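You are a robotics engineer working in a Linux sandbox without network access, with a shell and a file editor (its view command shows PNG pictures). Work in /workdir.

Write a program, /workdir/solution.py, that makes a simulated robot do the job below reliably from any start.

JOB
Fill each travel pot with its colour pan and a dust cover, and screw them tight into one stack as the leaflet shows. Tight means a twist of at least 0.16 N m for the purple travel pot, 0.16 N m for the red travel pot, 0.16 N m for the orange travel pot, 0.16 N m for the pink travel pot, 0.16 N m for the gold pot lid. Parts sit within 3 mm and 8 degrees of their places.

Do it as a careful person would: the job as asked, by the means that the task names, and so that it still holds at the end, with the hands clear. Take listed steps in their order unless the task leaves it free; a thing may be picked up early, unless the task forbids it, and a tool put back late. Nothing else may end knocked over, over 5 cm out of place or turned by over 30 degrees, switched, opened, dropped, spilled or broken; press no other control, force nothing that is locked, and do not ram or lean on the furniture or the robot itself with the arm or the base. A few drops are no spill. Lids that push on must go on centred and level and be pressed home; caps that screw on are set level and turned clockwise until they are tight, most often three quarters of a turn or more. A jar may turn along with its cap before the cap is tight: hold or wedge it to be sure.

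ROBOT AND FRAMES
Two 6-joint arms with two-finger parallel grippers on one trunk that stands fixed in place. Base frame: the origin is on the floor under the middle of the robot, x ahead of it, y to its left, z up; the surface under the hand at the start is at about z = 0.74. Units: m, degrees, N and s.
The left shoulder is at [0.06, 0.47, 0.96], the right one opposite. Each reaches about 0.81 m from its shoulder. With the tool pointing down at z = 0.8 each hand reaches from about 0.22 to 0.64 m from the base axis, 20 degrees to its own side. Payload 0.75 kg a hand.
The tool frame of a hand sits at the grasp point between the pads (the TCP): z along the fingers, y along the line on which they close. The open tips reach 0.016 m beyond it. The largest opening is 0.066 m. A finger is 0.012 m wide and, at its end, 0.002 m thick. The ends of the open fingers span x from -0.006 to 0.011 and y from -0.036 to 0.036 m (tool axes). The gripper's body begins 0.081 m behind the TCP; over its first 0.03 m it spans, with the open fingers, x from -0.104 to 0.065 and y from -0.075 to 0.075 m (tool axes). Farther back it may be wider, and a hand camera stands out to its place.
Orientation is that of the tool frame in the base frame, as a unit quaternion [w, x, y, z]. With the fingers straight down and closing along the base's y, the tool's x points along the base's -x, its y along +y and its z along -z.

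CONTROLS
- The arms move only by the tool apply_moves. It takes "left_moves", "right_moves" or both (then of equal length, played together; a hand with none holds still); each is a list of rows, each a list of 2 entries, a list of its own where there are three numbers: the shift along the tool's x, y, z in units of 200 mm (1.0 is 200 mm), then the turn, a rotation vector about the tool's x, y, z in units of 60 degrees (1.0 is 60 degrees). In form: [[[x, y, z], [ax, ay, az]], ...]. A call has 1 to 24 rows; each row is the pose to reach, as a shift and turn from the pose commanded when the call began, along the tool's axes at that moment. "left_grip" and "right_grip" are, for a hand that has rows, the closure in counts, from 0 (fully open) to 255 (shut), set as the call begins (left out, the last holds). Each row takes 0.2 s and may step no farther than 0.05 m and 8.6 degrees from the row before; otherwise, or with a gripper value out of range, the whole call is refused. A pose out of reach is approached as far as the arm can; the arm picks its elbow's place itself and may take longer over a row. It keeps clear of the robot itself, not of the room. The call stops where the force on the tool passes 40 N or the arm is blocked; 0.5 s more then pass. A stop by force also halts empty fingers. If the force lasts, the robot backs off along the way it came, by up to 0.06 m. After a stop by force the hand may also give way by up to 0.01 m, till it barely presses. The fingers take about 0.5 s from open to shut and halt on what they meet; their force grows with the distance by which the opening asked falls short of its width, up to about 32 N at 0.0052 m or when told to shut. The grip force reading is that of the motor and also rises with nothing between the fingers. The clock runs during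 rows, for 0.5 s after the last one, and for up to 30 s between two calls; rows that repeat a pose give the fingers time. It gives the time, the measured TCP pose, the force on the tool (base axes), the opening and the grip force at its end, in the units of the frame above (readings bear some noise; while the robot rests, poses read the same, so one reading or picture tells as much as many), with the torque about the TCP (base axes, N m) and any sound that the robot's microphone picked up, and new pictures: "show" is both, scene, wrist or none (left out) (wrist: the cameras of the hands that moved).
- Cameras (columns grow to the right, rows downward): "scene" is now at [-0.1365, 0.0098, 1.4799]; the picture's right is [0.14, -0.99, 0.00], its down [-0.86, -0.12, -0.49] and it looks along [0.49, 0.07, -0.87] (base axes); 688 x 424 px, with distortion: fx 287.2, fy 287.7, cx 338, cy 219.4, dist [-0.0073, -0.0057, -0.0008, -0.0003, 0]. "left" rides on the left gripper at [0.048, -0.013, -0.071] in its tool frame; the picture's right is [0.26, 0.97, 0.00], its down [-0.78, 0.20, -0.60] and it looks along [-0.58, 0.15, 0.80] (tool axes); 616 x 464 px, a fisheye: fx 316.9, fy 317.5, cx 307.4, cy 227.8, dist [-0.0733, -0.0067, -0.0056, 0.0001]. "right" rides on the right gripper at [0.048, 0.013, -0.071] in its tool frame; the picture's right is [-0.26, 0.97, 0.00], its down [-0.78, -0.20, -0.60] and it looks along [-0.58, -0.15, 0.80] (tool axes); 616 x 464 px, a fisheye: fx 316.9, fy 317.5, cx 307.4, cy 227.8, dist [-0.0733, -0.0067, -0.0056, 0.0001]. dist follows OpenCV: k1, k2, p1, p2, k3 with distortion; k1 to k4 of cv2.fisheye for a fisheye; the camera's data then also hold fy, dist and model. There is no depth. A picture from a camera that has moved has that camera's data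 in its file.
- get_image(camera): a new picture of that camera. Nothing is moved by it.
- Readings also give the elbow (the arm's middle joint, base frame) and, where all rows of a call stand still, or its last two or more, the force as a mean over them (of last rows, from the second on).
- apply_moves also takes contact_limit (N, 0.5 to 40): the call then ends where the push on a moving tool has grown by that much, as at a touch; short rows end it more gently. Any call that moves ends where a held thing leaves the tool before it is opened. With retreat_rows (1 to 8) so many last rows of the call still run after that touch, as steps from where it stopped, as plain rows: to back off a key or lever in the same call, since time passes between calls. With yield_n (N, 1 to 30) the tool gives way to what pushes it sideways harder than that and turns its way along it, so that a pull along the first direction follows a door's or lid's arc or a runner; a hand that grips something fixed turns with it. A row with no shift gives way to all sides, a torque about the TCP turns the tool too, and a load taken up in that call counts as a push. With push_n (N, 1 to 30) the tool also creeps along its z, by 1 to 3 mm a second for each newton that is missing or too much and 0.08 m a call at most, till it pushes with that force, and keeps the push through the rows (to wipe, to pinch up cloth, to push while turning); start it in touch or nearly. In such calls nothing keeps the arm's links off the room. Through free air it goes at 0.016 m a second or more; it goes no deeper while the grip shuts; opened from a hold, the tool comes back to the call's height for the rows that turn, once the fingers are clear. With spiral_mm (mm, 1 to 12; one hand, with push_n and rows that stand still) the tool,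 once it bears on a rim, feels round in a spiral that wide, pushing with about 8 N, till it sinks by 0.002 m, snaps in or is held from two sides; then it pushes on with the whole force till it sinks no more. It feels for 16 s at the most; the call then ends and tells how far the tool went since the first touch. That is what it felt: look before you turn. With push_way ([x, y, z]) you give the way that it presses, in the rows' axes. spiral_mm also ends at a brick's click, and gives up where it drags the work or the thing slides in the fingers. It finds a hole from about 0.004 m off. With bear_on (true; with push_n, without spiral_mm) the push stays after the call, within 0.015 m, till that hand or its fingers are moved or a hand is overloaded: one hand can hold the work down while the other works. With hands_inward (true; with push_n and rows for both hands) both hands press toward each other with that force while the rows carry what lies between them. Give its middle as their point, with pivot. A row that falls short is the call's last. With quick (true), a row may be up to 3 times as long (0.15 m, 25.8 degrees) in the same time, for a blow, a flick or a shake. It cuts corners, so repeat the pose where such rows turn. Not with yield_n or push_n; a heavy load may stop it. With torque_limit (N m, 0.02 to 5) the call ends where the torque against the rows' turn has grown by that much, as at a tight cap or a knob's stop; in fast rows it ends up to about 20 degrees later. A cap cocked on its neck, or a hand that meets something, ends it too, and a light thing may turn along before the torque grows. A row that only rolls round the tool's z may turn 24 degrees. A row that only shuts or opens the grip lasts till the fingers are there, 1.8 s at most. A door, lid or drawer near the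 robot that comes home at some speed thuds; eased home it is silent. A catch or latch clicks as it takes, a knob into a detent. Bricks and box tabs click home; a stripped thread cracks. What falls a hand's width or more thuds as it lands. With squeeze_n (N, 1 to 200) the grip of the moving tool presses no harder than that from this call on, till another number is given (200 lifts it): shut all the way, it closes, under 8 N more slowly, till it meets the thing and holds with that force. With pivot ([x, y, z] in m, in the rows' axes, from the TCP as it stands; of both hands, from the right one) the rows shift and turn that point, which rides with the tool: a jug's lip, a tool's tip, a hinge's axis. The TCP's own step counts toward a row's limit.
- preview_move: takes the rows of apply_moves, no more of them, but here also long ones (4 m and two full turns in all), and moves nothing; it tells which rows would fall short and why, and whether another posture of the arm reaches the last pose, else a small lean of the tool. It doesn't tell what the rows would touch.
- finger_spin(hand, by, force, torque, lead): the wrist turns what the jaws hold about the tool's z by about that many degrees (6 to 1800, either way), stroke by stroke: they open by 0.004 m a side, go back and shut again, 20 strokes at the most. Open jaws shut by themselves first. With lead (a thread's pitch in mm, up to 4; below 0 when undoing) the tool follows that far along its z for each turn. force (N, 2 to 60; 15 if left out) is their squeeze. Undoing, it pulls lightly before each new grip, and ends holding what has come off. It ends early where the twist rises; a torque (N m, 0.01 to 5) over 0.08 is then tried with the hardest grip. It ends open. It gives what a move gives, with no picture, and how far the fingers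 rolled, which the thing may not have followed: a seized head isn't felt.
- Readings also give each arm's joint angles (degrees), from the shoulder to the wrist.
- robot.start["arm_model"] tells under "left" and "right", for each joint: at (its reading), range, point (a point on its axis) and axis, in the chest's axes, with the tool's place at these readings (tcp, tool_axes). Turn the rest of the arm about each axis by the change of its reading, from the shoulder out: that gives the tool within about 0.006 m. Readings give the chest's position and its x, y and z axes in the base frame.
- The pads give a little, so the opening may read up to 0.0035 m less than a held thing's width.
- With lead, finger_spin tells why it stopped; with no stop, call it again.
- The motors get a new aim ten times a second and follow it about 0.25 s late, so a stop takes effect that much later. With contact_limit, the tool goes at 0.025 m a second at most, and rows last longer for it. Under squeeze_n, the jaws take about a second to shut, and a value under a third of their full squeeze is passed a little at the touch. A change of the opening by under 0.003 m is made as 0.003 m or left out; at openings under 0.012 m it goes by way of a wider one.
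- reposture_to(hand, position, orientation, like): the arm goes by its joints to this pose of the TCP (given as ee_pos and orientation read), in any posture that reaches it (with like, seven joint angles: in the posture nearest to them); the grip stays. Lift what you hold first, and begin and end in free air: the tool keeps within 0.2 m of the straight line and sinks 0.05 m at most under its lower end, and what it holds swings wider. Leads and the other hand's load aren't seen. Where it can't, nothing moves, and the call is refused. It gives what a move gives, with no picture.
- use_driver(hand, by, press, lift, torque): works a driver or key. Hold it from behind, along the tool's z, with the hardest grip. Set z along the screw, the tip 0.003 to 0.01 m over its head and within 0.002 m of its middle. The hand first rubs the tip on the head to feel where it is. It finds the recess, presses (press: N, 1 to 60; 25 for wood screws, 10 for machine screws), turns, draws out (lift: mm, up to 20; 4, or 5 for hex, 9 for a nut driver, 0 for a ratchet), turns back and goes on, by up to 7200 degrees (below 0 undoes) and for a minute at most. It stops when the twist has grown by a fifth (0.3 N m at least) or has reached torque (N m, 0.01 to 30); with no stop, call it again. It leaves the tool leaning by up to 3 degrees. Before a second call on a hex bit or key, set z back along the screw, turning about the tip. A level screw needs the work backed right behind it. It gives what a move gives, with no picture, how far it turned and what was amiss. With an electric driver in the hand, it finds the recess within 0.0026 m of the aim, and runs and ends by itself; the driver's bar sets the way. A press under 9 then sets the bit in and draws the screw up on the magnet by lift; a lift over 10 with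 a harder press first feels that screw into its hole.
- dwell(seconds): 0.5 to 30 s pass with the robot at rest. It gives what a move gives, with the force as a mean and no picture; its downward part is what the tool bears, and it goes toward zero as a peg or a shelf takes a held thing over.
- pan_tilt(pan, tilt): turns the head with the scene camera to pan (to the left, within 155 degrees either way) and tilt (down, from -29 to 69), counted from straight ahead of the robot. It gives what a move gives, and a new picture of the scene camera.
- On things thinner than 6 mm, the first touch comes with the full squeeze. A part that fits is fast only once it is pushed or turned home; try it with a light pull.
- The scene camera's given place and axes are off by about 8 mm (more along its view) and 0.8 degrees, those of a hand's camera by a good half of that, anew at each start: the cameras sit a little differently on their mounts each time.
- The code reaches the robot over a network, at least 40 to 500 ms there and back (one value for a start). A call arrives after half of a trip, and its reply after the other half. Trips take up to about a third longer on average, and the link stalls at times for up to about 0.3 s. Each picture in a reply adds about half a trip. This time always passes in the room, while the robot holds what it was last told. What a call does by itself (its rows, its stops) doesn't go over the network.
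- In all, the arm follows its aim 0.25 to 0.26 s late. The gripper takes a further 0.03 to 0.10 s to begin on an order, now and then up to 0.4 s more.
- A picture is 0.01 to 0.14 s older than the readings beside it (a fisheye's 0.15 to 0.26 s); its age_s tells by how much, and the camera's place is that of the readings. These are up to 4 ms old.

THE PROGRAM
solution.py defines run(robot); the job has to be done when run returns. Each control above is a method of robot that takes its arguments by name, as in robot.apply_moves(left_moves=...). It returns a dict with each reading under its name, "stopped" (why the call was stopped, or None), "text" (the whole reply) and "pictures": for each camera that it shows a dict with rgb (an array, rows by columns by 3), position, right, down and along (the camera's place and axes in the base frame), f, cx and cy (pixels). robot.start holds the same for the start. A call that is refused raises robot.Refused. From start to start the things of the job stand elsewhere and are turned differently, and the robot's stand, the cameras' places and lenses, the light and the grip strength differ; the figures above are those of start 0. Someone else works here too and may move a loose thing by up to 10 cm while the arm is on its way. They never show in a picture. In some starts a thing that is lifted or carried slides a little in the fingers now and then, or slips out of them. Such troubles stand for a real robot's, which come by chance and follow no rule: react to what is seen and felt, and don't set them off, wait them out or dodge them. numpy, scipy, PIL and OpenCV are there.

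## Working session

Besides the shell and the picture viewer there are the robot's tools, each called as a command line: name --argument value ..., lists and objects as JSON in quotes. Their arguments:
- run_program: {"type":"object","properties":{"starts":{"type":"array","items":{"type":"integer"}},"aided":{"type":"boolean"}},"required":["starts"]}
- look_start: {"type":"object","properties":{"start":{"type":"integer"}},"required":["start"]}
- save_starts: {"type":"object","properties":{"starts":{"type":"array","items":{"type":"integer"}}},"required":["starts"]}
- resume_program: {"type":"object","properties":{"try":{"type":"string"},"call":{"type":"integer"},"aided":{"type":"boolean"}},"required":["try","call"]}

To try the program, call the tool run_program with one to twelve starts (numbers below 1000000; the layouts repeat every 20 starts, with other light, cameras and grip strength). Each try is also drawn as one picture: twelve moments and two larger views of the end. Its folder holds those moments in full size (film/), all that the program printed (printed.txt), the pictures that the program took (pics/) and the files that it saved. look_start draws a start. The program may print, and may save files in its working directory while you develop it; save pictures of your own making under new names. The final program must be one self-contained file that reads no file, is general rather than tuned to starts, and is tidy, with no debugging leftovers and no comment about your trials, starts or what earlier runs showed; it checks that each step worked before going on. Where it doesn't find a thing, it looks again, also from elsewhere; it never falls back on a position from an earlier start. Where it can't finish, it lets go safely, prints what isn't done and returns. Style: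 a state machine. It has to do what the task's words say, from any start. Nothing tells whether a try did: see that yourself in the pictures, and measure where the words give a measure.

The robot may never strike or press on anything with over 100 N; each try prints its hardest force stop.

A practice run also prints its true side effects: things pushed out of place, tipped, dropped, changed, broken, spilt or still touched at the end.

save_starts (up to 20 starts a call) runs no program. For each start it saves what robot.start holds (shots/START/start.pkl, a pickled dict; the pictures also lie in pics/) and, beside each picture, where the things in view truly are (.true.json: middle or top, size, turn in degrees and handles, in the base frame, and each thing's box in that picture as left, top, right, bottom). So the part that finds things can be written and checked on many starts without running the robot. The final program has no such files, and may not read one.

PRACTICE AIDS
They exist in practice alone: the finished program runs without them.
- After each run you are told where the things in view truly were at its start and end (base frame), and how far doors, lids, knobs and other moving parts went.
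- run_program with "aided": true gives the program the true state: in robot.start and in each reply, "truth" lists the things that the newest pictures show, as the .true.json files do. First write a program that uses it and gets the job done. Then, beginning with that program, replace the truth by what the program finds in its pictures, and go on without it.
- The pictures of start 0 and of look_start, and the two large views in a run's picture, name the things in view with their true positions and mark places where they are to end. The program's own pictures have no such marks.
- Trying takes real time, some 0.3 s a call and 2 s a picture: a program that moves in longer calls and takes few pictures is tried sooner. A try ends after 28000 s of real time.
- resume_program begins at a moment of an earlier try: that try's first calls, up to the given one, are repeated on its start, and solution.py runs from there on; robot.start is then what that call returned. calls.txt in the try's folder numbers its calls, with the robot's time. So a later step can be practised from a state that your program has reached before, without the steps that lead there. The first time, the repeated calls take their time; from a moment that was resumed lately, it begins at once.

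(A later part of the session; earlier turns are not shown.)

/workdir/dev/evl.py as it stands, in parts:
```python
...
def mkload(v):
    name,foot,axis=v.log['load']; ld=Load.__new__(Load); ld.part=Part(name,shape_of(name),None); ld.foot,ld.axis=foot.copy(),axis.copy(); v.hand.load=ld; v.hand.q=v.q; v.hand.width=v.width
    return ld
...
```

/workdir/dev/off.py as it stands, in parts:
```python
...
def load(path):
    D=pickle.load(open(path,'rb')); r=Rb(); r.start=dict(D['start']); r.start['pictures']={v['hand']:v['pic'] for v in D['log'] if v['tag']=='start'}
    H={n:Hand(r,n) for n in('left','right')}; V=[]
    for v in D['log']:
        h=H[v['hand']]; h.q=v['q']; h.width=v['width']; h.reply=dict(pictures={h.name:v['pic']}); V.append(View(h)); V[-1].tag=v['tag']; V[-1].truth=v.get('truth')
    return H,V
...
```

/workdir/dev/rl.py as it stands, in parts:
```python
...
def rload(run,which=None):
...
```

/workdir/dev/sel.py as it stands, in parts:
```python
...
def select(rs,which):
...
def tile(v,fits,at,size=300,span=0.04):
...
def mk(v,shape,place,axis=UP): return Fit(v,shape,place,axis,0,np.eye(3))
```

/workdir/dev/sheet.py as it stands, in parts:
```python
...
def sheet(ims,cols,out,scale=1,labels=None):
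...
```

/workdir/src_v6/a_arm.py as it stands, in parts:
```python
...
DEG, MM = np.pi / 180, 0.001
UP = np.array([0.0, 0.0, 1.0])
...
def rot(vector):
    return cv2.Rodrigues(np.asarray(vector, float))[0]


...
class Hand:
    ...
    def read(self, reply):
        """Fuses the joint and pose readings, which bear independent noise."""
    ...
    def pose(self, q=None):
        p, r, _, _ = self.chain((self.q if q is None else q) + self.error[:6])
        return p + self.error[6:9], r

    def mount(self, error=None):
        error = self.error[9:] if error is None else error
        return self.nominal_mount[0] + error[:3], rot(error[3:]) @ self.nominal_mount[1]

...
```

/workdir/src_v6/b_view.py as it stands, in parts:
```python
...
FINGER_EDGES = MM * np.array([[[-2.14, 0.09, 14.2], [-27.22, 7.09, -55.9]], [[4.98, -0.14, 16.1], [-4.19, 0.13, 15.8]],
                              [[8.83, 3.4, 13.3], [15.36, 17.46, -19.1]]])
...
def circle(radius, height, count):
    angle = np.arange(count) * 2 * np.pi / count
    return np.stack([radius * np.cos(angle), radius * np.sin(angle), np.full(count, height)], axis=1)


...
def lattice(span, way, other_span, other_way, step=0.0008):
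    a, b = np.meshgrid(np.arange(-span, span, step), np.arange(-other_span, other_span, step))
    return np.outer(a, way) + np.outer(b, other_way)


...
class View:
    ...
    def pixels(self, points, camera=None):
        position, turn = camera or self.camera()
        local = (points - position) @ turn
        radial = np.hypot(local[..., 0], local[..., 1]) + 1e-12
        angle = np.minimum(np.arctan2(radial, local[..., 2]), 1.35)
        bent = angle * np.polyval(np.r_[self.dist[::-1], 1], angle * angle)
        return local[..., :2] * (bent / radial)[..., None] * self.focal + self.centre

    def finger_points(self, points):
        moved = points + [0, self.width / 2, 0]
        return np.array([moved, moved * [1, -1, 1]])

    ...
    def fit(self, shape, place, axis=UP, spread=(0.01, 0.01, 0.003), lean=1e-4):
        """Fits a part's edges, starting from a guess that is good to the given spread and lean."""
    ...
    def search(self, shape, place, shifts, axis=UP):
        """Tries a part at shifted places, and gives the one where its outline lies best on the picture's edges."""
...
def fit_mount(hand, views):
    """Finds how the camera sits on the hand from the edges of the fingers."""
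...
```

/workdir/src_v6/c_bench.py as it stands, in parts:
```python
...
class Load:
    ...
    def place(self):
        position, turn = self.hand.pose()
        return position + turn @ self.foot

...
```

```bash
cd /workdir; python3 dev/sum.py 036_start407 | cut -c1-220 | head -60; echo; python3 dev/sum.py 036_start405 | cut -c1-220 | grep -n -B8 -A12 TROUBLE | head -120
```

```text
== runs/036_start407/trace.txt
SURVEY0
CHOOSE_SITE0 site [ 0.44 -0.08  0.74] right
CLEAR_SITE0
STAGE0 cover
PICK0 right cover part1.00(-1.3,-0.2,-0.2)
PUT0 right held0.70 d(0.1,0.7) a(1.3,0.7)
CLEAR_SITE0
PICK0 right black pot part0.87(-1.2,-0.4,-1.6)
PUT0 right NOTE find_load failed
CLEAR_SITE0
STAGE0 purple pot
PICK0 left purple pot part0.92(0.1,0.3,0.4)
PUT0 left held0.95 d(0.2,-0.2) a(0.1,-0.3)
PICK0 right purple pot part0.90(-1.5,-0.9,0.7)
SET_ON0 NOTE find_load failed TROUBLE the purple pot has slid in the fingers
RECOVER0
FREE0 right
PUT0 right NOTE find_load failed
REVIEW0 NOTE find_top failed top1.00(-0.2,2.7,-1.0)
SEARCH0 NOTE [('cover', [374, 41]), ('pink pan', [567, -81]), ('purple pan', [321, -58]), ('cover', [467, -178]), ('purple pot', [310, 10]), ('orange pot', [582, 54]), ('lid', [451, 16]), ('red pan', [305, -137]), ('pink
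PICK0 right purple pot part0.89(-2.4,-1.2,0.6)
SET_ON0 NOTE find_load failed TROUBLE the purple pot has slid in the fingers
RECOVER0
FREE0 right
PUT0 right NOTE find_load failed
REVIEW0 NOTE find_top failed top1.00(0.0,0.4,-0.3)
SEARCH0 NOTE [('pink pan', [567, -81]), ('purple pan', [321, -58]), ('cover', [373, 41]), ('cover', [467, -178]), ('orange pot', [582, 53]), ('purple pot', [310, 11]), ('red pot', [541, 129]), ('orange pan', [400, -200])
PICK0 right purple pot part0.90(-1.9,-1.4,0.7)
SET_ON0 NOTE find_load failed TROUBLE the purple pot has slid in the fingers
RECOVER0
FREE0 right
PUT0 right NOTE find_load failed
REVIEW0 NOTE find_top failed top0.98(-0.1,-0.2,-1.0)
SEARCH0 NOTE [('pink pan', [567, -81]), ('cover', [373, 41]), ('purple pan', [321, -57]), ('cover', [467, -177]), ('red pan', [305, -137]), ('orange pan', [400, -199]), ('orange pot', [582, 53]), ('lid', [451, 16]), ('pu
PICK0 right purple pot part0.91(-2.4,-0.9,0.7)
SET_ON0 NOTE find_load failed TROUBLE the purple pot has slid in the fingers
RECOVER0
FREE0 right
PUT0 right NOTE find_load failed
REVIEW0 NOTE find_top failed top1.00(-0.0,0.2,-0.9)
SEARCH0 NOTE [('cover', [373, 41]), ('pink pan', [567, -81]), ('cover', [467, -177]), ('purple pan', [321, -57]), ('orange pot', [582, 53]), ('purple pot', [309, 13]), ('red pan', [305, -138]), ('red pot', [542, 128]), (
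PICK0 right purple pot part0.90(-2.0,-1.5,0.7)
SET_ON0 NOTE find_load failed TROUBLE the purple pot has slid in the fingers
RECOVER0
FREE0 right
PUT0 right NOTE find_load failed
REVIEW0 NOTE find_top failed top1.00(-0.0,-0.6,-0.9)
SEARCH0 NOTE [('purple pan', [321, -58]), ('pink pan', [568, -81]), ('cover', [373, 40]), ('cover', [467, -178]), ('orange pot', [582, 54]), ('purple pot', [309, 11]), ('pink pot', [295, 83]), ('orange pan', [400, -200])
PICK0 right purple pot part0.90(-2.2,-1.5,0.8)
SET_ON0 NOTE find_load failed TROUBLE the purple pot has slid in the fingers
RECOVER0
FREE0 right
PUT0 right NOTE find_load failed
REVIEW0 NOTE find_top failed top1.00(0.0,0.5,-0.4)
SEARCH0 NOTE [('cover', [373, 41]), ('pink pan', [567, -80]), ('cover', [467, -177]), ('purple pan', [321, -57]), ('orange pot', [581, 54]), ('orange pan', [400, -199]), ('red pan', [306, -137]), ('purple pot', [310, 13]
PICK0 right purple pot part0.90(-2.1,-2.3,0.9)
SET_ON0 NOTE find_load failed TROUBLE the purple pot has slid in the fingers
RECOVER0
FREE0 right

43-PICK5 right cover part1.00(0.3,-0.2,-0.5)
44-FILL5 held0.85 d(-0.6,0.6) a(0.9,0.5) top0.92(0.0,0.4,2.4)
45-INSPECT5 top0.92(-0.0,-0.2,0.1) fill0.98(-0.6,-0.5,21.2)
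46-PICK6 right orange pot part0.96(0.1,-0.6,0.9)
47-SET_ON6 held0.97 d(-2.0,7.4) a(0.9,-0.7) top0.95(-0.7,0.2,-0.3)
48-STRAIGHTEN6
49-RUN_DOWN6 R0.6
50-HOLD6
51:TIGHTEN6 | 0.8 0.6 0.7 0.6 0.7 1.1 0.8 0.8 0.7 0.7 0.8 0.8 0.7 0.8 1.7 1.9 | 2.6 1.3 0.6 !stopped in row 2 (right hand): the held thing left the tool; the commanded pose is now the measured one TROUBLE stopped in row 2 (
52-RECOVER6
53-FREE6 right
54-REVIEW6 NOTE find_top failed NOTE find_top failed
55-SEARCH6
56-FIND_STACK6 NOTE [('cover', [630, -131]), ('pink pan', [490, -212]), ('lid', [434, 66]), ('cover', [500, -282]), ('orange pan', [329, -343]), ('pink pot', [330, -158]), ('black pot', [463, -115])]
57-CHOOSE_SITE6 site [ 0.46 -0.12  0.74] right
58-CLEAR_SITE6
59-REVIEW6 top0.87(0.5,-1.1,0.4)
60-RETAKE6
61-TRY_THREAD6 NOTE find_top failed
62-STRAIGHTEN6
63-HOLD6
64:TIGHTEN6 3.1 1.5 1.8 3.0 2.4 3.0 2.6 0.2 0.8 !stopped in row 2 (right hand): the held thing left the tool; the commanded pose is now the measured one TROUBLE stopped in row 2 (right hand): the held thing left the tool; t
65-RECOVER6
66-FREE6 right
67-REVIEW6 NOTE find_top failed NOTE find_top failed
68-SEARCH6
69-FIND_STACK6 NOTE [('cover', [630, -131]), ('pink pan', [490, -211]), ('lid', [433, 65]), ('cover', [501, -282]), ('pink pot', [330, -158]), ('orange pan', [329, -343]), ('black pot', [474, -109])]
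70-REVIEW6 top0.93(1.6,1.2,1.0)
71-RETAKE6
72-TRY_THREAD6 NOTE find_top failed
73-STRAIGHTEN6
74-HOLD6
75:TIGHTEN6 2.9 1.7 1.1 !stopped in row 2 (right hand): the held thing left the tool; the commanded pose is now the measured one TROUBLE stopped in row 2 (right hand): the held thing left the tool; the commanded pose is now
76-RECOVER6
77-FREE6 right
78-REVIEW6 NOTE find_top failed NOTE find_top failed
79-SEARCH6
80-FIND_STACK6 NOTE [('cover', [630, -131]), ('pink pan', [489, -211]), ('lid', [433, 65]), ('cover', [500, -283]), ('pink pot', [329, -158]), ('orange pan', [329, -344]), ('black pot', [480, -134])]
81-CHOOSE_SITE6 site [ 0.37 -0.05  0.74] right
82-CLEAR_SITE6
83-PICK6 right black pot part0.93(1.0,0.4,0.9)
84-PUT6 right held0.97 d(-0.8,-0.1) a(0.6,0.2)
85-CLEAR_SITE6
86-REVIEW6 top0.85(0.4,0.2,-1.6)
87-RETAKE6
```

```bash
cd /workdir; cat dev/sel.py; cat dev/evl.py | head -60; cat dev/sum.py
```

```text
import sys,os
exec(open('dev/evl.py').read().split("import os\nRUNS")[0])
def runs(pat): return [os.path.basename(os.path.dirname(p)) for p in sorted(glob.glob(f'runs/{pat}/log.pkl'))]
def select(rs,which):
    for r in rs:
        cache='dev/off_%s.npy'%r
        if not os.path.exists(cache): np.save(cache,offset(rload(r+'/',lambda k,v:v['tag']=='survey')[1]))
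        c=np.load(cache); H,V=rload(r+'/',which)
        for k,v in V.items():
            v.run,v.k=r,k; v.id=f'{r[1:3]}_{r[9:]}:{k}'
            v.T=[(n,p+np.r_[1,p[:2]]@c,t) for n,p,t in truths(v)]
            for t in v.T:
                if t[1][2]<TABLE+0.002: t[1][2]=TABLE
            v.hand.q,v.hand.width=v.q,v.width
            yield v
def tile(v,fits,at,size=300,span=0.04):
    d=np.linalg.norm(at-v.camera()[0]); Hh=int(317*span/d); sc=size/(2*Hh)
    c=np.round(v.pixels(at[None])[0]).astype(int)
    im=cv2.copyMakeBorder(cv2.cvtColor(v.rgb,cv2.COLOR_RGB2BGR),Hh+200,Hh+200,Hh+200,Hh+200,0)[c[1]+200:c[1]+200+2*Hh,c[0]+200:c[0]+200+2*Hh]
    im=cv2.resize(im,(size,size),interpolation=cv2.INTER_CUBIC)
    for f,col in zip(fits,((0,255,0),(255,0,255),(255,255,0))):
        if f is None: continue
        T=upright(f.axis); px=v.pixels(f.shape.outline(T.T@(v.camera()[0]-f.place),48)@T.T+f.place)
        for u,sh in zip((px-c+Hh+0.5)*sc-0.5,v.shows(px)): cv2.circle(im,tuple(np.round(u*16).astype(int).tolist()),14,col if sh else (255,100,0),-1,cv2.LINE_AA,4)
    return im
def mk(v,shape,place,axis=UP): return Fit(v,shape,place,axis,0,np.eye(3))
import sys
exec(open('dev/rl.py').read().split("if __name__")[0])
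np.set_printoptions(precision=1,suppress=True,linewidth=200)
def short(n):
    if 'dust' in n: return 'cover'
    if 'gold' in n: return 'lid'
    if 'travel' in n or 'balm' in n or 'colour pan' in n: return n.split()[0]+' '+n.split()[-1]
def shape_of(name): return BALM if 'black' in name else {'pan':PAN,'pot':POT,'lid':LID,'cover':COVER}[name.split()[-1]]
def truths(v): return [(short(t['name']),np.array(t['centre'])-UP*shape_of(short(t['name'])).height/2,t['tilt']) for t in v.log['truth'] or [] if short(t['name'])]
def offset(V):
    d=[]
    for v in V.values():
        if v.tag=='survey':
            for f in v.detect():
                T=[p for n,p,_ in truths(v) if n==f.name and apart(p,f.place)<0.02]
                if T: d.append(np.r_[f.place[:2]-T[0][:2],0,T[0][:2]])
    d=np.array(d); A=np.c_[np.ones(len(d)),d[:,3:]]
    c=np.linalg.lstsq(A,d[:,:3],rcond=None)[0]
    return c
def loadall(runs):
    out=[]
    for r in runs:
        H,V=rload(r)
        cache='dev/off_%s.npy'%r
        if not os.path.exists(cache): np.save(cache,offset(V))
        c=np.load(cache)
        for k,v in V.items():
            v.run,v.k=r,k
            v.T=[(n,p+np.r_[1,p[:2]]@c,t) for n,p,t in truths(v)]
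            for t in v.T:
                if t[1][2]<TABLE+0.002: t[1][2]=TABLE
            out.append(v)
    return out
def mkload(v):
    name,foot,axis=v.log['load']; ld=Load.__new__(Load); ld.part=Part(name,shape_of(name),None); ld.foot,ld.axis=foot.copy(),axis.copy(); v.hand.load=ld; v.hand.q=v.q; v.hand.width=v.width
    return ld
import os
RUNS=[os.path.basename(p) for p in sorted(glob.glob('runs/02[02]_*'))]
import sys,re,glob
def summ(path):
    out=[];cur=None
    for l in open(path):
        l=l.rstrip()
        m=re.match(r'([A-Z_]+) (\d+) (.*?) ?real',l)
        if m:
            if m.group(1) in('FETCH','LOOK_AT_STACK'): continue
            cur=[f'{m.group(1)}{m.group(2)} {m.group(3)}'.strip()]; out.append(cur); n=0; continue
        if cur is None: continue
        m=re.match(r'\s+held: support (\S+) foot \[(.*?)\] d \[(.*?)\] axis \[(.*?)\] was \[(.*?)\]',l)
        if m:
            d=list(map(float,m.group(3).split())); a=list(map(float,m.group(4).split())); w=list(map(float,m.group(5).split()))
            cur.append('held%s d(%.1f,%.1f) a(%.1f,%.1f)'%(m.group(1),d[0],d[2],a[0]-w[0],a[1]-w[1])); continue
        m=re.match(r'\s+(find_top|find_part): support (\S+) .* moved \[(.*?)\]',l)
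        if m: cur.append('%s%s(%s)'%(m.group(1)[5:],m.group(2),','.join('%.1f'%float(x) for x in m.group(3).split()))); continue
        m=re.match(r'\s+filling: support (\S+) \[(.*?)\]',l)
        if m: cur.append('fill%s(%s)'%(m.group(1),','.join('%.1f'%float(x) for x in m.group(2).split()))); continue
        m=re.match(r'\s+roll (\S+) lag (\S+)',l)
        if m:
            a,g=float(m.group(1)),float(m.group(2))
            if a>0: cur.append('%.1f'%g if a<=20 else 'R%.1f'%g)
            elif a<-20: cur.append('|')
            continue
        if l.startswith(('TROUBLE','site','NOTE')): cur.append(l)
        m=re.match(r'\s+#\d+.*\] +(\[?[\'"].*|[a-zA-Z].*)$',l)
        if m and not m.group(1).startswith('M ['): cur.append('!'+m.group(1)[:160])
    return out
for p in sorted(glob.glob(f'runs/{sys.argv[1]}*/trace.txt')):
    print('==',p)
    for c in summ(p):
        s=' '.join(c)
        if len(sys.argv)<3 or re.search(sys.argv[2],s): print(s)
```

```bash
cd /workdir; grep -n "TROUBLE" runs/036_start405/trace.txt; awk '/^HOLD 6/{c++} c==1' runs/036_start405/trace.txt | head -90 | cut -c1-220
```

```text
626:TROUBLE stopped in row 2 (right hand): the held thing left the tool; the commanded pose is now the measured one
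752:TROUBLE stopped in row 2 (right hand): the held thing left the tool; the commanded pose is now the measured one
856:TROUBLE stopped in row 2 (right hand): the held thing left the tool; the commanded pose is now the measured one
HOLD 6  real 688
  #241 522.8 l st [542.51 129.84 934.92  -0.06  90.01] w 66.0 F [-4.9, 3.4, 4.0] M [0.09, 0.21, 0.07]  
  #242 524.7 r st [ 447.99  -89.92  863.43 -149.77    0.11] w 49.0 F [-1.1, 0.0, -3.4] M [-0.03, 0.04, 0.01]  
     miss [-0.71  0.12 -3.5  -0.04  0.32] lag [-0.01 -0.48  0.21 -0.14 -0.18  0.04]
  #243 529.2 l st [447.02 -85.34 815.08  -0.    89.95] w 66.0 F [1.1, -0.1, -0.8] M [0.19, 0.1, -0.06]  
     miss [ 1.98  0.65 -2.27 -0.   -0.05] lag [ 0.17 -0.35  0.35  0.01 -0.04 -0.01]
  #244 530.7 l st [446.54 -85.96 817.06  -0.11  90.16] w 66.0 F [1.1, -2.5, -2.5] M [0.22, 0.1, -0.02]  
     miss [ 1.51  0.03 -0.29 -0.11  0.16] lag [ 0.15 -0.24  0.35  0.2   0.05 -0.03]
  #245 532.2 l st [446.34 -86.15 818.18  -0.05  90.23] w 66.0 F [0.8, 0.1, -0.2] M [0.24, 0.07, -0.03]  
     miss [ 1.31 -0.15  0.83 -0.05  0.23] lag [ 0.1  -0.1   0.28  0.09  0.06 -0.03]
  #246 533.7 l st [445.46 -86.2  818.8    0.    90.18] w 66.0 F [2.1, -1.5, -0.3] M [0.22, 0.07, -0.06]  
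     miss [ 0.43 -0.21  1.44  0.    0.18] lag [ 0.02  0.07  0.06 -0.01  0.05 -0.03]
  #247 535.2 l st [446.39 -85.57 819.07  -0.16  90.27] w 49.0 F [1.1, -2.0, 0.7] M [-0.03, 0.01, 0.08]  
TIGHTEN 6  real 719
  #248 536.3 r st [ 448.49  -88.66  865.04 -149.95   -0.22] w 66.0 F [7.7, 6.7, -0.3] M [-0.17, 0.18, 0.0]  
  #249 540.0 r st [448.39 -88.47 865.71 150.02   0.03] w 66.0 F [6.3, 7.0, -0.4] M [-0.17, 0.15, -0.06]  
     roll -300 lag -0.07
  #250 541.6 r st [448.17 -89.11 866.12 150.04   0.2 ] w 49.0 F [-4.4, -4.3, 0.3] M [0.12, -0.29, 0.08]  
  #251 542.7 r st [448.54 -89.47 866.12 130.94   0.26] w 49.0 F [-0.4, 0.5, 0.4] M [-0.12, -0.02, 0.05]  
     roll 20 lag 0.85
  #252 543.8 r st [448.83 -89.57 865.84 110.77   0.19] w 49.0 F [1.5, 1.7, -0.2] M [-0.14, -0.05, 0.08]  
     roll 20 lag 0.64
  #253 544.9 r st [449.11 -89.48 865.8   90.79   0.2 ] w 49.0 F [6.2, 6.6, -0.7] M [-0.2, 0.2, 0.06]  
     roll 20 lag 0.65
  #254 546.0 r st [449.01 -89.62 865.87  70.77   0.21] w 49.0 F [-4.3, -4.3, 0.8] M [0.19, -0.26, 0.05]  
     roll 20 lag 0.63
  #255 547.1 r st [449.16 -89.6  866.01  50.88   0.24] w 49.0 F [4.3, 4.7, -0.3] M [-0.07, 0.02, 0.03]  
     roll 20 lag 0.74
  #256 548.2 r st [448.78 -89.83 865.92  31.19   0.08] w 49.0 F [-4.8, -4.5, -0.3] M [0.13, -0.35, 0.09]  
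     roll 20 lag 1.05
  #257 549.3 r st [448.75 -89.89 865.88  10.98   0.01] w 49.0 F [-1.2, -1.4, 0.2] M [0.08, -0.26, 0.06]  
     roll 20 lag 0.84
  #258 550.4 r st [448.75 -89.6  865.62  -9.08   0.05] w 49.0 F [0.8, -0.3, 0.0] M [0.02, -0.28, 0.09]  
     roll 20 lag 0.83
  #259 551.4 r st [448.34 -89.67 865.68 -29.17  -0.13] w 49.0 F [-0.5, -0.8, -0.3] M [-0.1, -0.16, 0.11]  
     roll 20 lag 0.74
  #260 552.5 r st [448.35 -89.87 865.7  -49.26  -0.2 ] w 49.0 F [4.1, 3.6, -0.3] M [-0.19, 0.13, 0.03]  
     roll 20 lag 0.65
  #261 553.6 r st [448.22 -89.61 865.75 -69.12  -0.3 ] w 49.0 F [0.0, 0.7, 0.2] M [-0.18, 0.08, 0.07]  
     roll 20 lag 0.84
  #262 554.7 r st [447.59 -89.5  865.77 -89.28  -0.41] w 49.0 F [2.0, 2.6, -1.1] M [-0.36, 0.33, 0.05]  
     roll 20 lag 0.75
  #263 555.8 r st [ 447.92  -89.39  865.67 -109.23   -0.28] w 49.0 F [1.4, 1.7, -0.5] M [-0.17, 0.22, 0.05]  
     roll 20 lag 0.74
  #264 556.9 r st [ 447.99  -89.22  865.63 -129.17   -0.3 ] w 49.0 F [1.6, 1.7, -1.1] M [-0.15, 0.2, 0.08]  
     roll 20 lag 0.85
  #265 558.1 r st [ 447.55  -89.22  865.7  -148.22   -0.06] w 49.0 F [-4.2, -4.6, -0.7] M [0.11, 0.02, 0.24]  
     roll 20 lag 1.74
  #266 559.2 r st [ 447.53  -89.17  865.7  -153.02   -0.03] w 49.0 F [0.2, 0.6, 0.2] M [-0.04, 0.1, 0.25]  
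     roll 5 lag 1.94
  #267 560.3 r st [ 447.6   -89.1   865.75 -153.02   -0.06] w 49.0 F [3.9, 4.5, -0.9] M [-0.23, 0.26, -0.02]  
     roll -2 lag -0.00
  #268 561.4 r st [ 447.94  -88.72  865.77 -153.02   -0.22] w 66.0 F [4.3, 4.5, -0.4] M [-0.14, 0.2, -0.02]  
  #269 565.0 r st [449.06 -88.19 866.97 149.94  -0.2 ] w 66.0 F [7.4, 8.2, 0.2] M [-0.09, 0.22, -0.02]  
     roll -303 lag -0.12
  #270 566.6 r st [449.31 -88.61 867.19 149.88  -0.15] w 48.6 F [6.5, 7.3, 0.0] M [-0.1, -0.08, -0.08]  
  #271 567.7 r st [448.98 -88.87 867.18 132.7   -0.06] w 48.6 F [6.3, 4.8, -0.2] M [-0.08, 0.15, 0.35]  
     roll 20 lag 2.59
  #272 568.8 r st [450.65 -90.69 866.97 126.5   -0.17] w 47.3 F [6.8, 5.2, 0.6] M [-0.1, 0.21, 0.19]  
     roll 5 lag 1.28
  #273 570.4 r st [456.04 -96.3  867.33 105.91  -0.24] w 42.2 F [-3.4, -6.7, 0.6] M [0.25, -0.23, 0.07]  
     roll 20 lag 0.58
  #274 571.6 r st [456.16 -96.99 867.67  85.71   0.02] w 0.0 F [1.5, -1.3, -0.2] M [-0.18, 0.0, 0.01] ['stopped in row 2 (right hand): the held thing left the tool; the commanded pose is now the measured one'] stopped in
TROUBLE stopped in row 2 (right hand): the held thing left the tool; the commanded pose is now the measured one
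RECOVER 6  real 803
  #275 572.5 r st [456.09 -96.91 867.67  85.7    0.02] w 0.0 F [-4.7, -4.6, -1.8] M [0.23, -0.17, -0.01]  
  #276 573.6 l st [444.32 -85.68 817.39  -0.05  89.61] w 66.0 F [1.1, -2.1, -1.8] M [0.19, 0.13, 0.01]  
  #277 578.1 l st [543.46 130.21 923.65  -0.07  89.3 ] w 66.0 F [1.3, 1.5, -1.5] M [0.16, 0.16, -0.09]  
     miss [ 0.94  1.9  -3.71 -0.07 -0.7 ] lag [ 0.21 -0.14 -0.05  0.09 -0.44  0.19]
FREE 6 right real 815
  #278 579.2 r st [456.31 -96.87 867.15  85.71   0.01] w 8.2 F [7.6, 6.5, 1.8] M [-0.25, 0.11, -0.03]  
  #279 581.2 r st [458.66 -93.81 914.37  85.54   0.05] w 8.2 F [-1.0, -1.1, -1.9] M [0.16, -0.2, 0.02]  
     miss [ 2.35  3.06 12.22 -0.17  0.03] lag [-0.1   0.24  0.18  0.09  0.03 -0.2 ]
  #280 582.1 r st [456.83 -95.22 911.99  85.5   -0.02] w 8.2 F [-10.2, -10.9, -1.8] M [0.09, -0.24, 0.04]  
REVIEW 6  real 821
  #281 585.7 l st [ 253.56  397.72 1021.41    0.03    0.7 ] w 66.0 F [4.3, -3.5, 2.0] M [-0.15, -0.18, 0.01]  
  #282 587.9 r st [423.19 -70.74 887.94  89.99   0.01] w 66.0 F [7.2, 9.2, 1.1] M [-0.23, 0.16, -0.02]  
     miss [-1.67 -1.17 -8.11 -0.01  0.01] lag [-0.01 -0.59 -0.25 -0.01  0.09 -0.  ]
   view 41 right 
NOTE find_top failed
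NOTE find_top failed
SEARCH 6  real 829
  #283 591.6 r st [ 315.32 -275.54  965.83   34.15   -0.86] w 66.0 F [5.1, 5.0, -0.4] M [0.11, -0.22, 0.02]  
  #284 595.0 r st [ 251.28 -400.25 1015.9     0.15   -1.19] w 66.0 F [2.1, 0.3, -1.3] M [0.1, -0.24, 0.02]  
     miss [ 1.28 -0.25 -4.1   0.15 -1.19] lag [ 0.14 -1.14  0.   -0.06 -0.03  0.12]
  #285 598.0 l st [329.77 219.72 950.8   21.96   0.24] w 66.0 F [-3.0, 3.4, -2.1] M [-0.12, -0.03, 0.02]  
     miss [-0.23 -0.28  0.8  -0.01  0.24] lag [-0.05  0.18 -0.1  -0.02  0.14  0.01]
   view 42 left 
  #286 600.6 l st [449.69 238.68 950.46   9.04   0.04] w 66.0 F [-2.8, 2.3, -2.2] M [-0.11, -0.05, -0.01]  
     miss [-0.31 -1.32  0.46  0.07  0.04] lag [-0.22 -0.05  0.16  0.19 -0.1  -0.17]
```

```bash
cd /workdir; cat > dev/x1.py <<'E'
exec(open('dev/evl.py').read().split("import os\nRUNS")[0])
exec(open('dev/sel.py').read().split("\n",2)[2])
ims=[];names=[]
n=0
for v in select([sys.argv[1]],lambda k,v:v['tag'] in('set_on','put') and v['hand']=='right'):
    L=v.log; v.hand.error=L['error'].copy()
    ld=mkload(v); ld.hand=v.hand; p,R=v.hand.pose()
    print(v.id,ld.part.name,'err',1000*v.hand.error[9:12],v.hand.error[12:]/DEG,'foot',1000*ld.foot,'w',v.width*1000)
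    v.mask[:]=1
    fs=[]
    for pitch in (0,7,-7):
        axis = R @ rot([0, pitch * DEG, 0]) @ ld.axis
        foot = v.search(ld.part.shape, p + R @ ld.foot, lattice(0.008, R[:, 0], 0.008, R[:, 2]), axis)
        f=v.fit(ld.part.shape, foot, axis, (0.0015,) * 3, 0.03)
        print('  ',pitch,f and round(f.support,2),f and 1000*R.T@(f.place-p),f and (R.T@f.axis)[:2]/DEG)
        fs.append(f)
    ims.append(tile(v,[fs[0],mk(v,ld.part.shape,ld.place(),R@ld.axis)],ld.place()+0.02*UP,600,0.05)); names.append(v.id)
    n+=1
    if n==6: break
sheet(ims,3,'view/a.png',1,names)
E
python3 dev/x1.py 036_start407
```

```text
36_407:13 cover err [-3.8 -1.6 13. ] [ 0.3 -0.2  0.8] foot [ 0.8  0.  19. ] w 9.9
   0 0.42 [-0.3  1.1 24.1] [-0.2  2.9]
   7 0.26 [ 0.9  0.6 26.4] [-9.5  0.3]
   -7 0.46 [-0.7  1.  23.2] [6.5 0.1]
36_407:15 black pot err [-3.8 -1.6 13. ] [ 0.3 -0.2  0.8] foot [ 2.6  0.  21.2] w 47.800000000000004
   0 0.21 [-3.2 -0.2 27.2] [-8.5  1.5]
   7 0.3 [-2.6  0.5 27.3] [-14.4  -2.1]
   -7 0.32 [-2.6  0.1 26.6] [-2.   0.3]
36_407:19 purple pot err [-3.8 -1.6 13. ] [ 0.3 -0.2  0.8] foot [-0.3  0.  20.2] w 49.0
   0 0.49 [-3.   0.1 22.6] [3.  1.5]
   7 0.4 [-9.1  0.5 26.2] [-6.7 -1.3]
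   -7 0.45 [-3.4  0.2 22.7] [3.5 1.1]
36_407:20 purple pot err [-3.8 -1.6 13. ] [ 0.3 -0.2  0.8] foot [-0.3  0.  20.2] w 48.5
   0 0.49 [-2.5  0.1 22.8] [2.4 1.2]
   7 0.38 [-8.5  0.3 26.4] [-8.4 -1.1]
   -7 0.46 [-2.7  0.2 22.8] [3.  0.9]
36_407:33 purple pot err [-3.8 -1.6 13. ] [ 0.3 -0.2  0.8] foot [ 0.7  0.  20.6] w 48.5
   0 0.46 [-3.9  0.1 23.2] [3.1 0.9]
   7 0.3 [-6.9  0.6 24.8] [-6.7 -2. ]
   -7 0.48 [-4.5  0.3 23.2] [4.  0.3]
36_407:34 purple pot err [-3.8 -1.6 13. ] [ 0.3 -0.2  0.8] foot [ 0.7  0.  20.6] w 48.5
   0 0.47 [-4.   0.  23.2] [3.2 1. ]
   7 0.28 [-7.9  0.4 25.6] [-5.5 -1.5]
   -7 0.47 [-4.5  0.4 23.2] [3.8 0.1]
```

View /workdir/view/a.png

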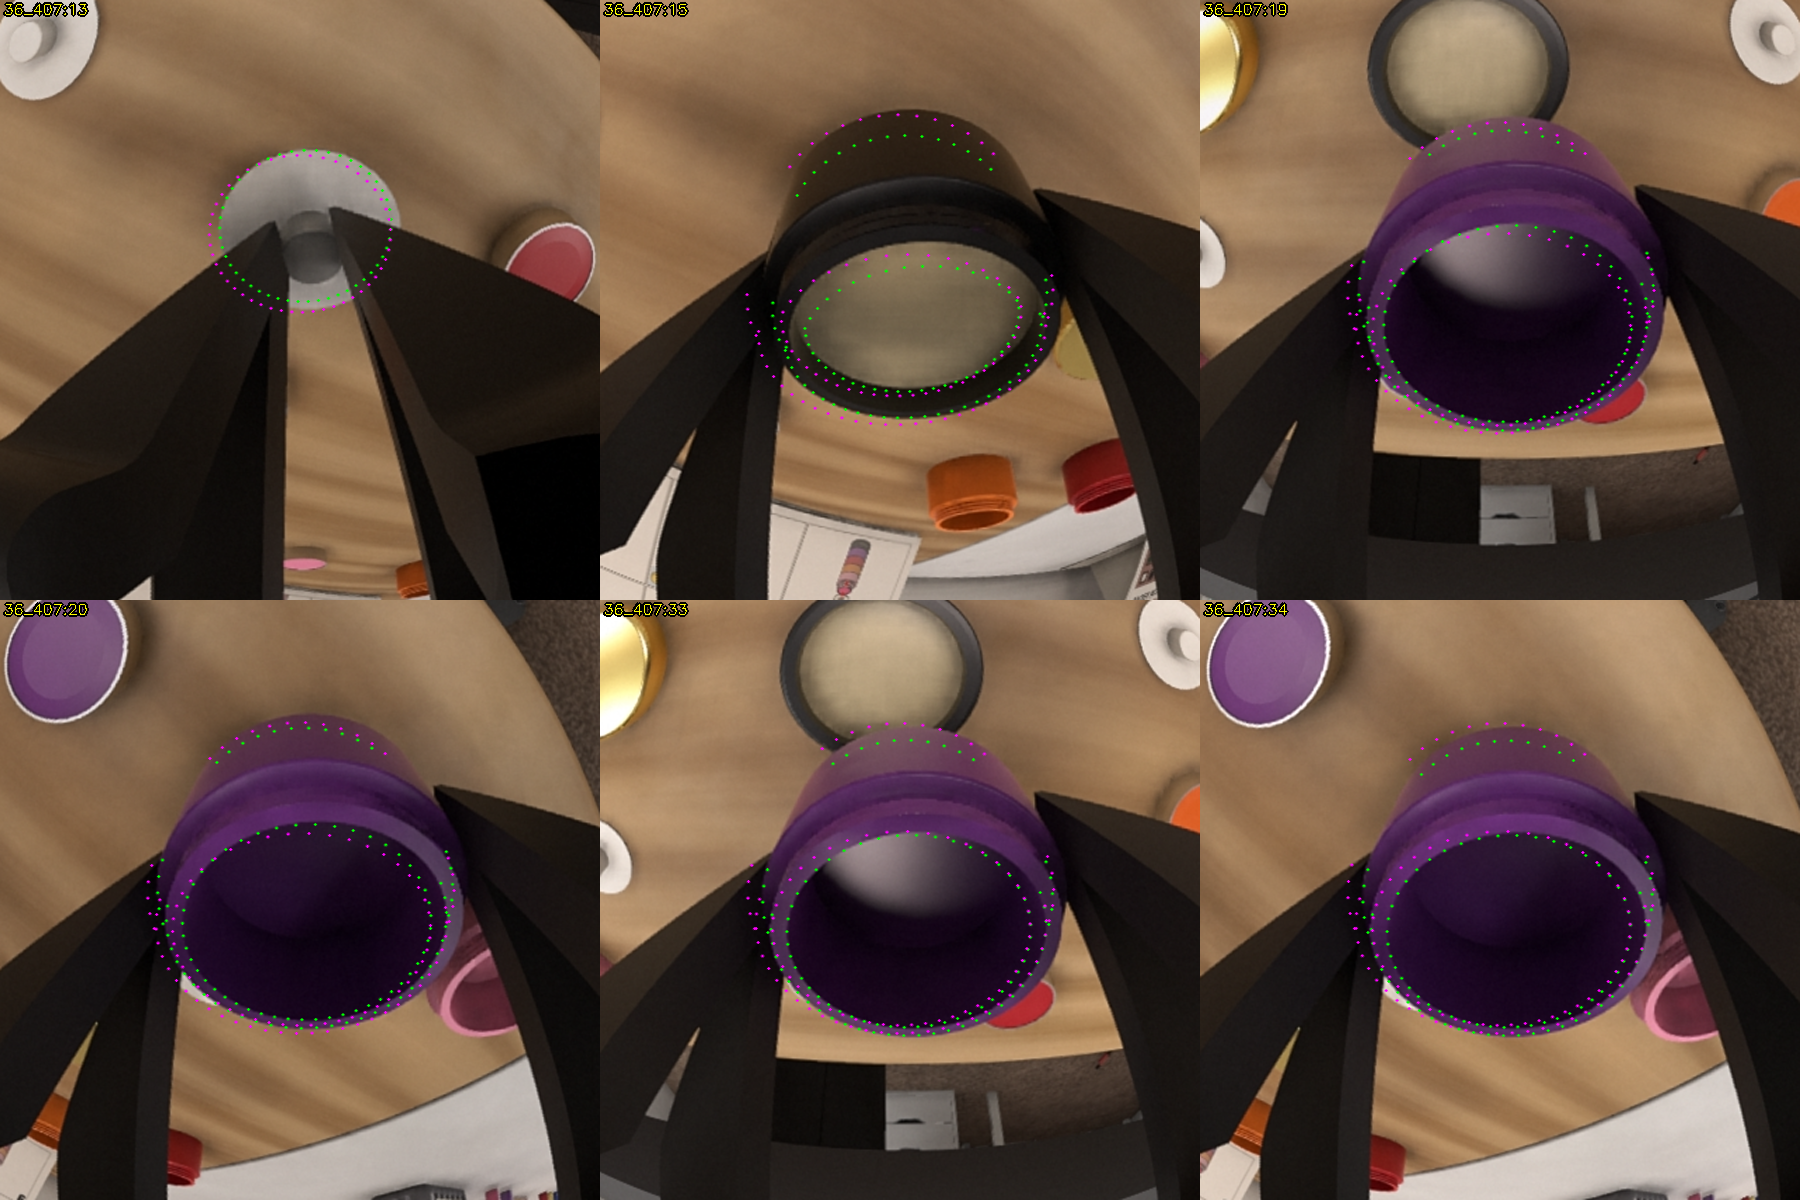

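```bash
cd /workdir; cat > dev/x2.py <<'E'
import pickle,glob,numpy as np
np.set_printoptions(precision=1,suppress=True,linewidth=200)
for p in sorted(glob.glob('runs/0[23]*/log.pkl')):
    if int(p[5:8])<24: continue
    D=pickle.load(open(p,'rb'))
    last={v['hand']:v['error'] for v in D['log']}
    print(p[5:-8],*[f"{1000*e[9:12]} {e[12:]*57.3}" for e in (last['left'],last['right'])])
E
python3 dev/x2.py
```

```text
024_start0 [-1.6 -0.8  3.6] [-0.1  0.3  0.4] [-5.2 -2.3  1.6] [-0.1  0.3  0.1]
024_start1 [-1.8 -2.9 -5.6] [-0.6 -0.2 -0.6] [-1.3 -2.4 -1.4] [-0.7 -0.2  0.1]
024_start16 [ 3.3 -2.1 -7.6] [-0.1 -0.  -0.2] [ 3.1 -0.2  7.7] [-0.  -0.2 -0.1]
024_start17 [3.9 3.4 1.1] [-0.4 -0.1 -0.2] [-1.7  2.7 -2.2] [ 0.1 -0.5  0.2]
024_start18 [ 0.7  1.6 -0.4] [ 0.1 -0.2 -0.2] [1.7 0.9 1.4] [-0.3 -0.5 -0.2]
024_start19 [-1.2 -3.   3.9] [-0.7  0.   0.1] [-5.4  3.1 -0.7] [ 0.   0.1 -0. ]
024_start2 [-9.7  3.9  4.4] [-0.5 -0.  -0.2] [-0.6  0.9  2.8] [-0.3  0.3 -0.1]
024_start3 [-1.4  3.1 -7.3] [-0.1 -0.1 -0. ] [-0.4  0.4  1.7] [-0.3 -0.1  0.1]
024_start4 [-7.1 -3.  -4. ] [-0.4 -0.4  0.5] [ 1.8  4.1 -2. ] [-0.4 -0.8  0.4]
024_start5 [ 1.7 -1.7 -2.8] [-0.2  0.1 -0.2] [-2.9  2.6  3.2] [-0.5 -0.2  0. ]
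024_start7 [ 1.4  1.3 -4.2] [-0.3 -0.3 -0.2] [5.1 4.2 2.7] [-0.4 -0.3 -0.1]
024_start9 [ 2.6  4.4 -1.1] [ 0.4  0.1 -0.3] [-3.1  0.1  1.7] [-0.4 -0.4 -0.1]
025_start0 [-1.6 -0.9  3.7] [-0.2  0.3  0.3] [-5.2 -2.4  1.4] [-0.2  0.4  0.1]
025_start16 [ 3.2 -2.  -7.9] [-0.   0.1 -0.2] [ 3.1 -0.2  7.9] [-0.  -0.3 -0.1]
025_start18 [ 0.7  1.7 -0.4] [ 0.1 -0.1 -0.2] [1.7 1.  1.4] [-0.2 -0.5 -0.1]
025_start3 [-1.4  3.1 -7.4] [-0.1 -0.  -0. ] [-0.4  0.3  1.6] [-0.3 -0.   0.1]
026_start0 [-1.6 -1.   3.8] [-0.2  0.3  0.3] [-5.2 -2.3  1.5] [-0.1  0.4  0.1]
026_start16 [ 3.3 -2.4 -7.6] [-0.2  0.  -0.3] [3.1 0.  7.9] [ 0.1 -0.3 -0. ]
026_start18 [ 0.7  1.8 -0.5] [ 0.2 -0.1 -0.2] [1.6 0.9 1.3] [-0.3 -0.4 -0.2]
026_start3 [-1.4  3.3 -7.6] [0. 0. 0.] [-0.5  0.2  1.3] [-0.4  0.1  0. ]
027_start126 [-4.   1.4  5.7] [ 0.3 -0.  -0.1] [ 0.6 -0.8 -0. ] [-0.6 -0.1 -0.2]
027_start128 [0.2 0.2 4.2] [0.  0.2 0.5] [ 1.9 -4.   1.6] [-0.2 -0.2 -0.3]
027_start130 [ 3.1 -3.7  1.7] [-0.   0.2 -0.2] [ 4.2  3.  -2.9] [-0.  -0.1 -0.3]
027_start131 [ 5.2  0.8 -5.6] [0.1 0.1 0.4] [0.6 2.9 2.3] [-0.1 -0.1  0.6]
027_start132 [4.6 0.9 1.2] [-0.3  0.2  0. ] [-4.9 -5.9  2.6] [ 0.2 -0.1 -0.2]
027_start133 [ 2.3 -2.1 -4.1] [-0.2  0.5 -0.1] [-4.9 -1.3 -3.4] [-0.8 -0.6  0.1]
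027_start134 [ 7.4  3.7 -2.3] [-0.3 -0.1 -0.5] [-4.7 -1.9  2.1] [ 0.2  0.  -0.3]
027_start135 [-7.4  5.7  0.2] [-0.4 -0.7 -0.5] [-1.1  4.6  3.3] [-0.1 -0.4 -0.1]
028_start200 [-1.7  0.1  1.5] [-0.1  0.3  0.2] [ 0.9 -1.7  2.6] [-0.3  0.1  0.5]
028_start201 [ 6.7  3.6 -2. ] [ 0.3 -0.1 -0.4] [-11.    2.2   7.6] [ 0.3 -0.3 -0.2]
028_start202 [-1.3  0.8 -3.4] [ 0.2 -0.3 -0.3] [0.1 3.  4. ] [-0.2 -0.  -0.2]
028_start203 [ 4.3  0.6 -0.7] [-0.5  0.3  0.1] [-2.1 -1.3  3.6] [-0.5 -0.5  0.2]
028_start204 [3.1 0.7 1. ] [ 0.1 -0.3 -0.1] [ 3.9  0.8 -3.7] [ 0.1 -0.3  0.2]
028_start205 [ 2.2 -1.9  0.8] [-0.4 -0.2 -0.1] [-2.1 -2.   4.8] [-0.3  0.3  0.3]
028_start207 [-7.6  2.9  3.1] [-0.1 -0.2 -0.4] [0.9 2.5 0.6] [-0.3  0.1 -0.5]
028_start209 [ 5.1 -2.3 -5.2] [-0.6 -0.5  0.1] [-2.9 -2.9  5.5] [ 0.3 -0.1 -0. ]
028_start216 [-2.5  6.3  3.4] [-0.2  0.1  0.2] [-2.7  7.1 -9.3] [-0.3  0.3  0.1]
028_start217 [ 3.  -0.1 -2.2] [-0.5  0.2 -0.3] [1.7 0.4 0.2] [-0.3  0.2  0.2]
028_start218 [  1.4  -5.7 -10.9] [-0.1  0.1 -0.6] [ 0.6 -3.  -2. ] [-0.6 -0.3  0.1]
028_start219 [-8.9  6.7 10.9] [ 0.1  0.  -0.1] [2.  2.1 3.1] [-0.3 -0.1 -0.1]
034_start202 [-1.2  0.9 -3.3] [ 0.3 -0.4 -0.3] [0.1 2.8 3.9] [-0.3  0.  -0.3]
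034_start206 [-1.5 -0.1 -3.5] [-0.5 -0.4  0.2] [ 2.7 -2.6  1.4] [-0.1 -0.3 -0. ]
034_start315 [2.9 0.6 2.1] [ 0.1 -0.4 -0.2] [-5.7 -0.3  6.1] [-0.6 -0.2  0.1]
034_start319 [ 1.9  4.3 -0.2] [-0.3 -0.2 -0.3] [0.  2.2 1.4] [-0.7 -0.2 -0. ]
034_start321 [ 0.1  2.2 -1.4] [-0.   0.4 -0.2] [-3.4 -0.4  2.9] [-0.1 -0.  -0.3]
034_start372 [ 6.5  0.2 -4.2] [-0.  -0.3 -0.3] [1.2 2.3 1.6] [-0.1 -0.4  0. ]
034_start379 [-8.  -2.8  6.3] [-0.2  0.1 -0.5] [-0.9  2.3  1.8] [-0.5  0.   0.3]
034_start390 [5.2 4.7 2. ] [-0.1 -0.1 -0.3] [3.8 1.8 1.4] [-0.5 -0.4 -0. ]
036_start405 [-2.1  1.3 -1.7] [-0.2 -0.  -0.2] [-5.  -4.3  4. ] [-0.5  0.   0. ]
036_start407 [-2.1 -6.5 -0.3] [ 0.2 -0.2 -0.3] [-3.8 -1.6 13. ] [ 0.3 -0.2  0.8]
```

```bash
cd /workdir; cat > dev/x3.py <<'E'
exec(open('dev/evl.py').read().split("import os\nRUNS")[0])
H,V=rload(sys.argv[1]+'/',lambda k,v:v['tag'] in('survey','start'))
ims=[]
for h in H.values():
    vs=[v for v in V.values() if v.hand is h]
    print(h.name,'final',1000*h.error[9:12],h.error[12:]/DEG,h.error[:6]/DEG,1000*h.error[6:9])
    for rep in range(2):
        v=vs[2]; im=cv2.resize(cv2.cvtColor(np.uint8(np.clip(np.float32(v.rgb)*1.8,0,255)),cv2.COLOR_RGB2BGR),None,fx=1.5,fy=1.5)
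        for a,b in FINGER_EDGES:
            for P in v.finger_points(a+(b-a)*np.linspace(0,1,14)[:,None]):
                for u in (v.pixels(P,h.mount())+0.5)*1.5-0.5: cv2.circle(im,tuple(np.round(u*16).astype(int).tolist()),20,(0,255,0),-1,cv2.LINE_AA,4)
        ims.append(im)
        if rep==0: fit_mount(h,vs); print('fit',1000*h.error[9:12],h.error[12:]/DEG)
sheet(ims,2,'view/a.png',1,['final','fit']*2)
E
python3 dev/x3.py 036_start407
```

```text
left final [-2.1 -6.5 -0.3] [ 0.2 -0.2 -0.3] [-0.7 -0.2  0.3  3.4 -1.7 -1. ] [ 0.3 -0.8  1. ]
fit [-2.  -6.5 -0.2] [ 0.1 -0.3 -0.3]
right final [-3.8 -1.6 13. ] [ 0.3 -0.2  0.8] [ 1.7  0.3  0.6 -6.  -1.  -2. ] [-0.3  0.8 -2.6]
fit [-3.9 -2.4 12.4] [-0.2  0.2  0.5]
```

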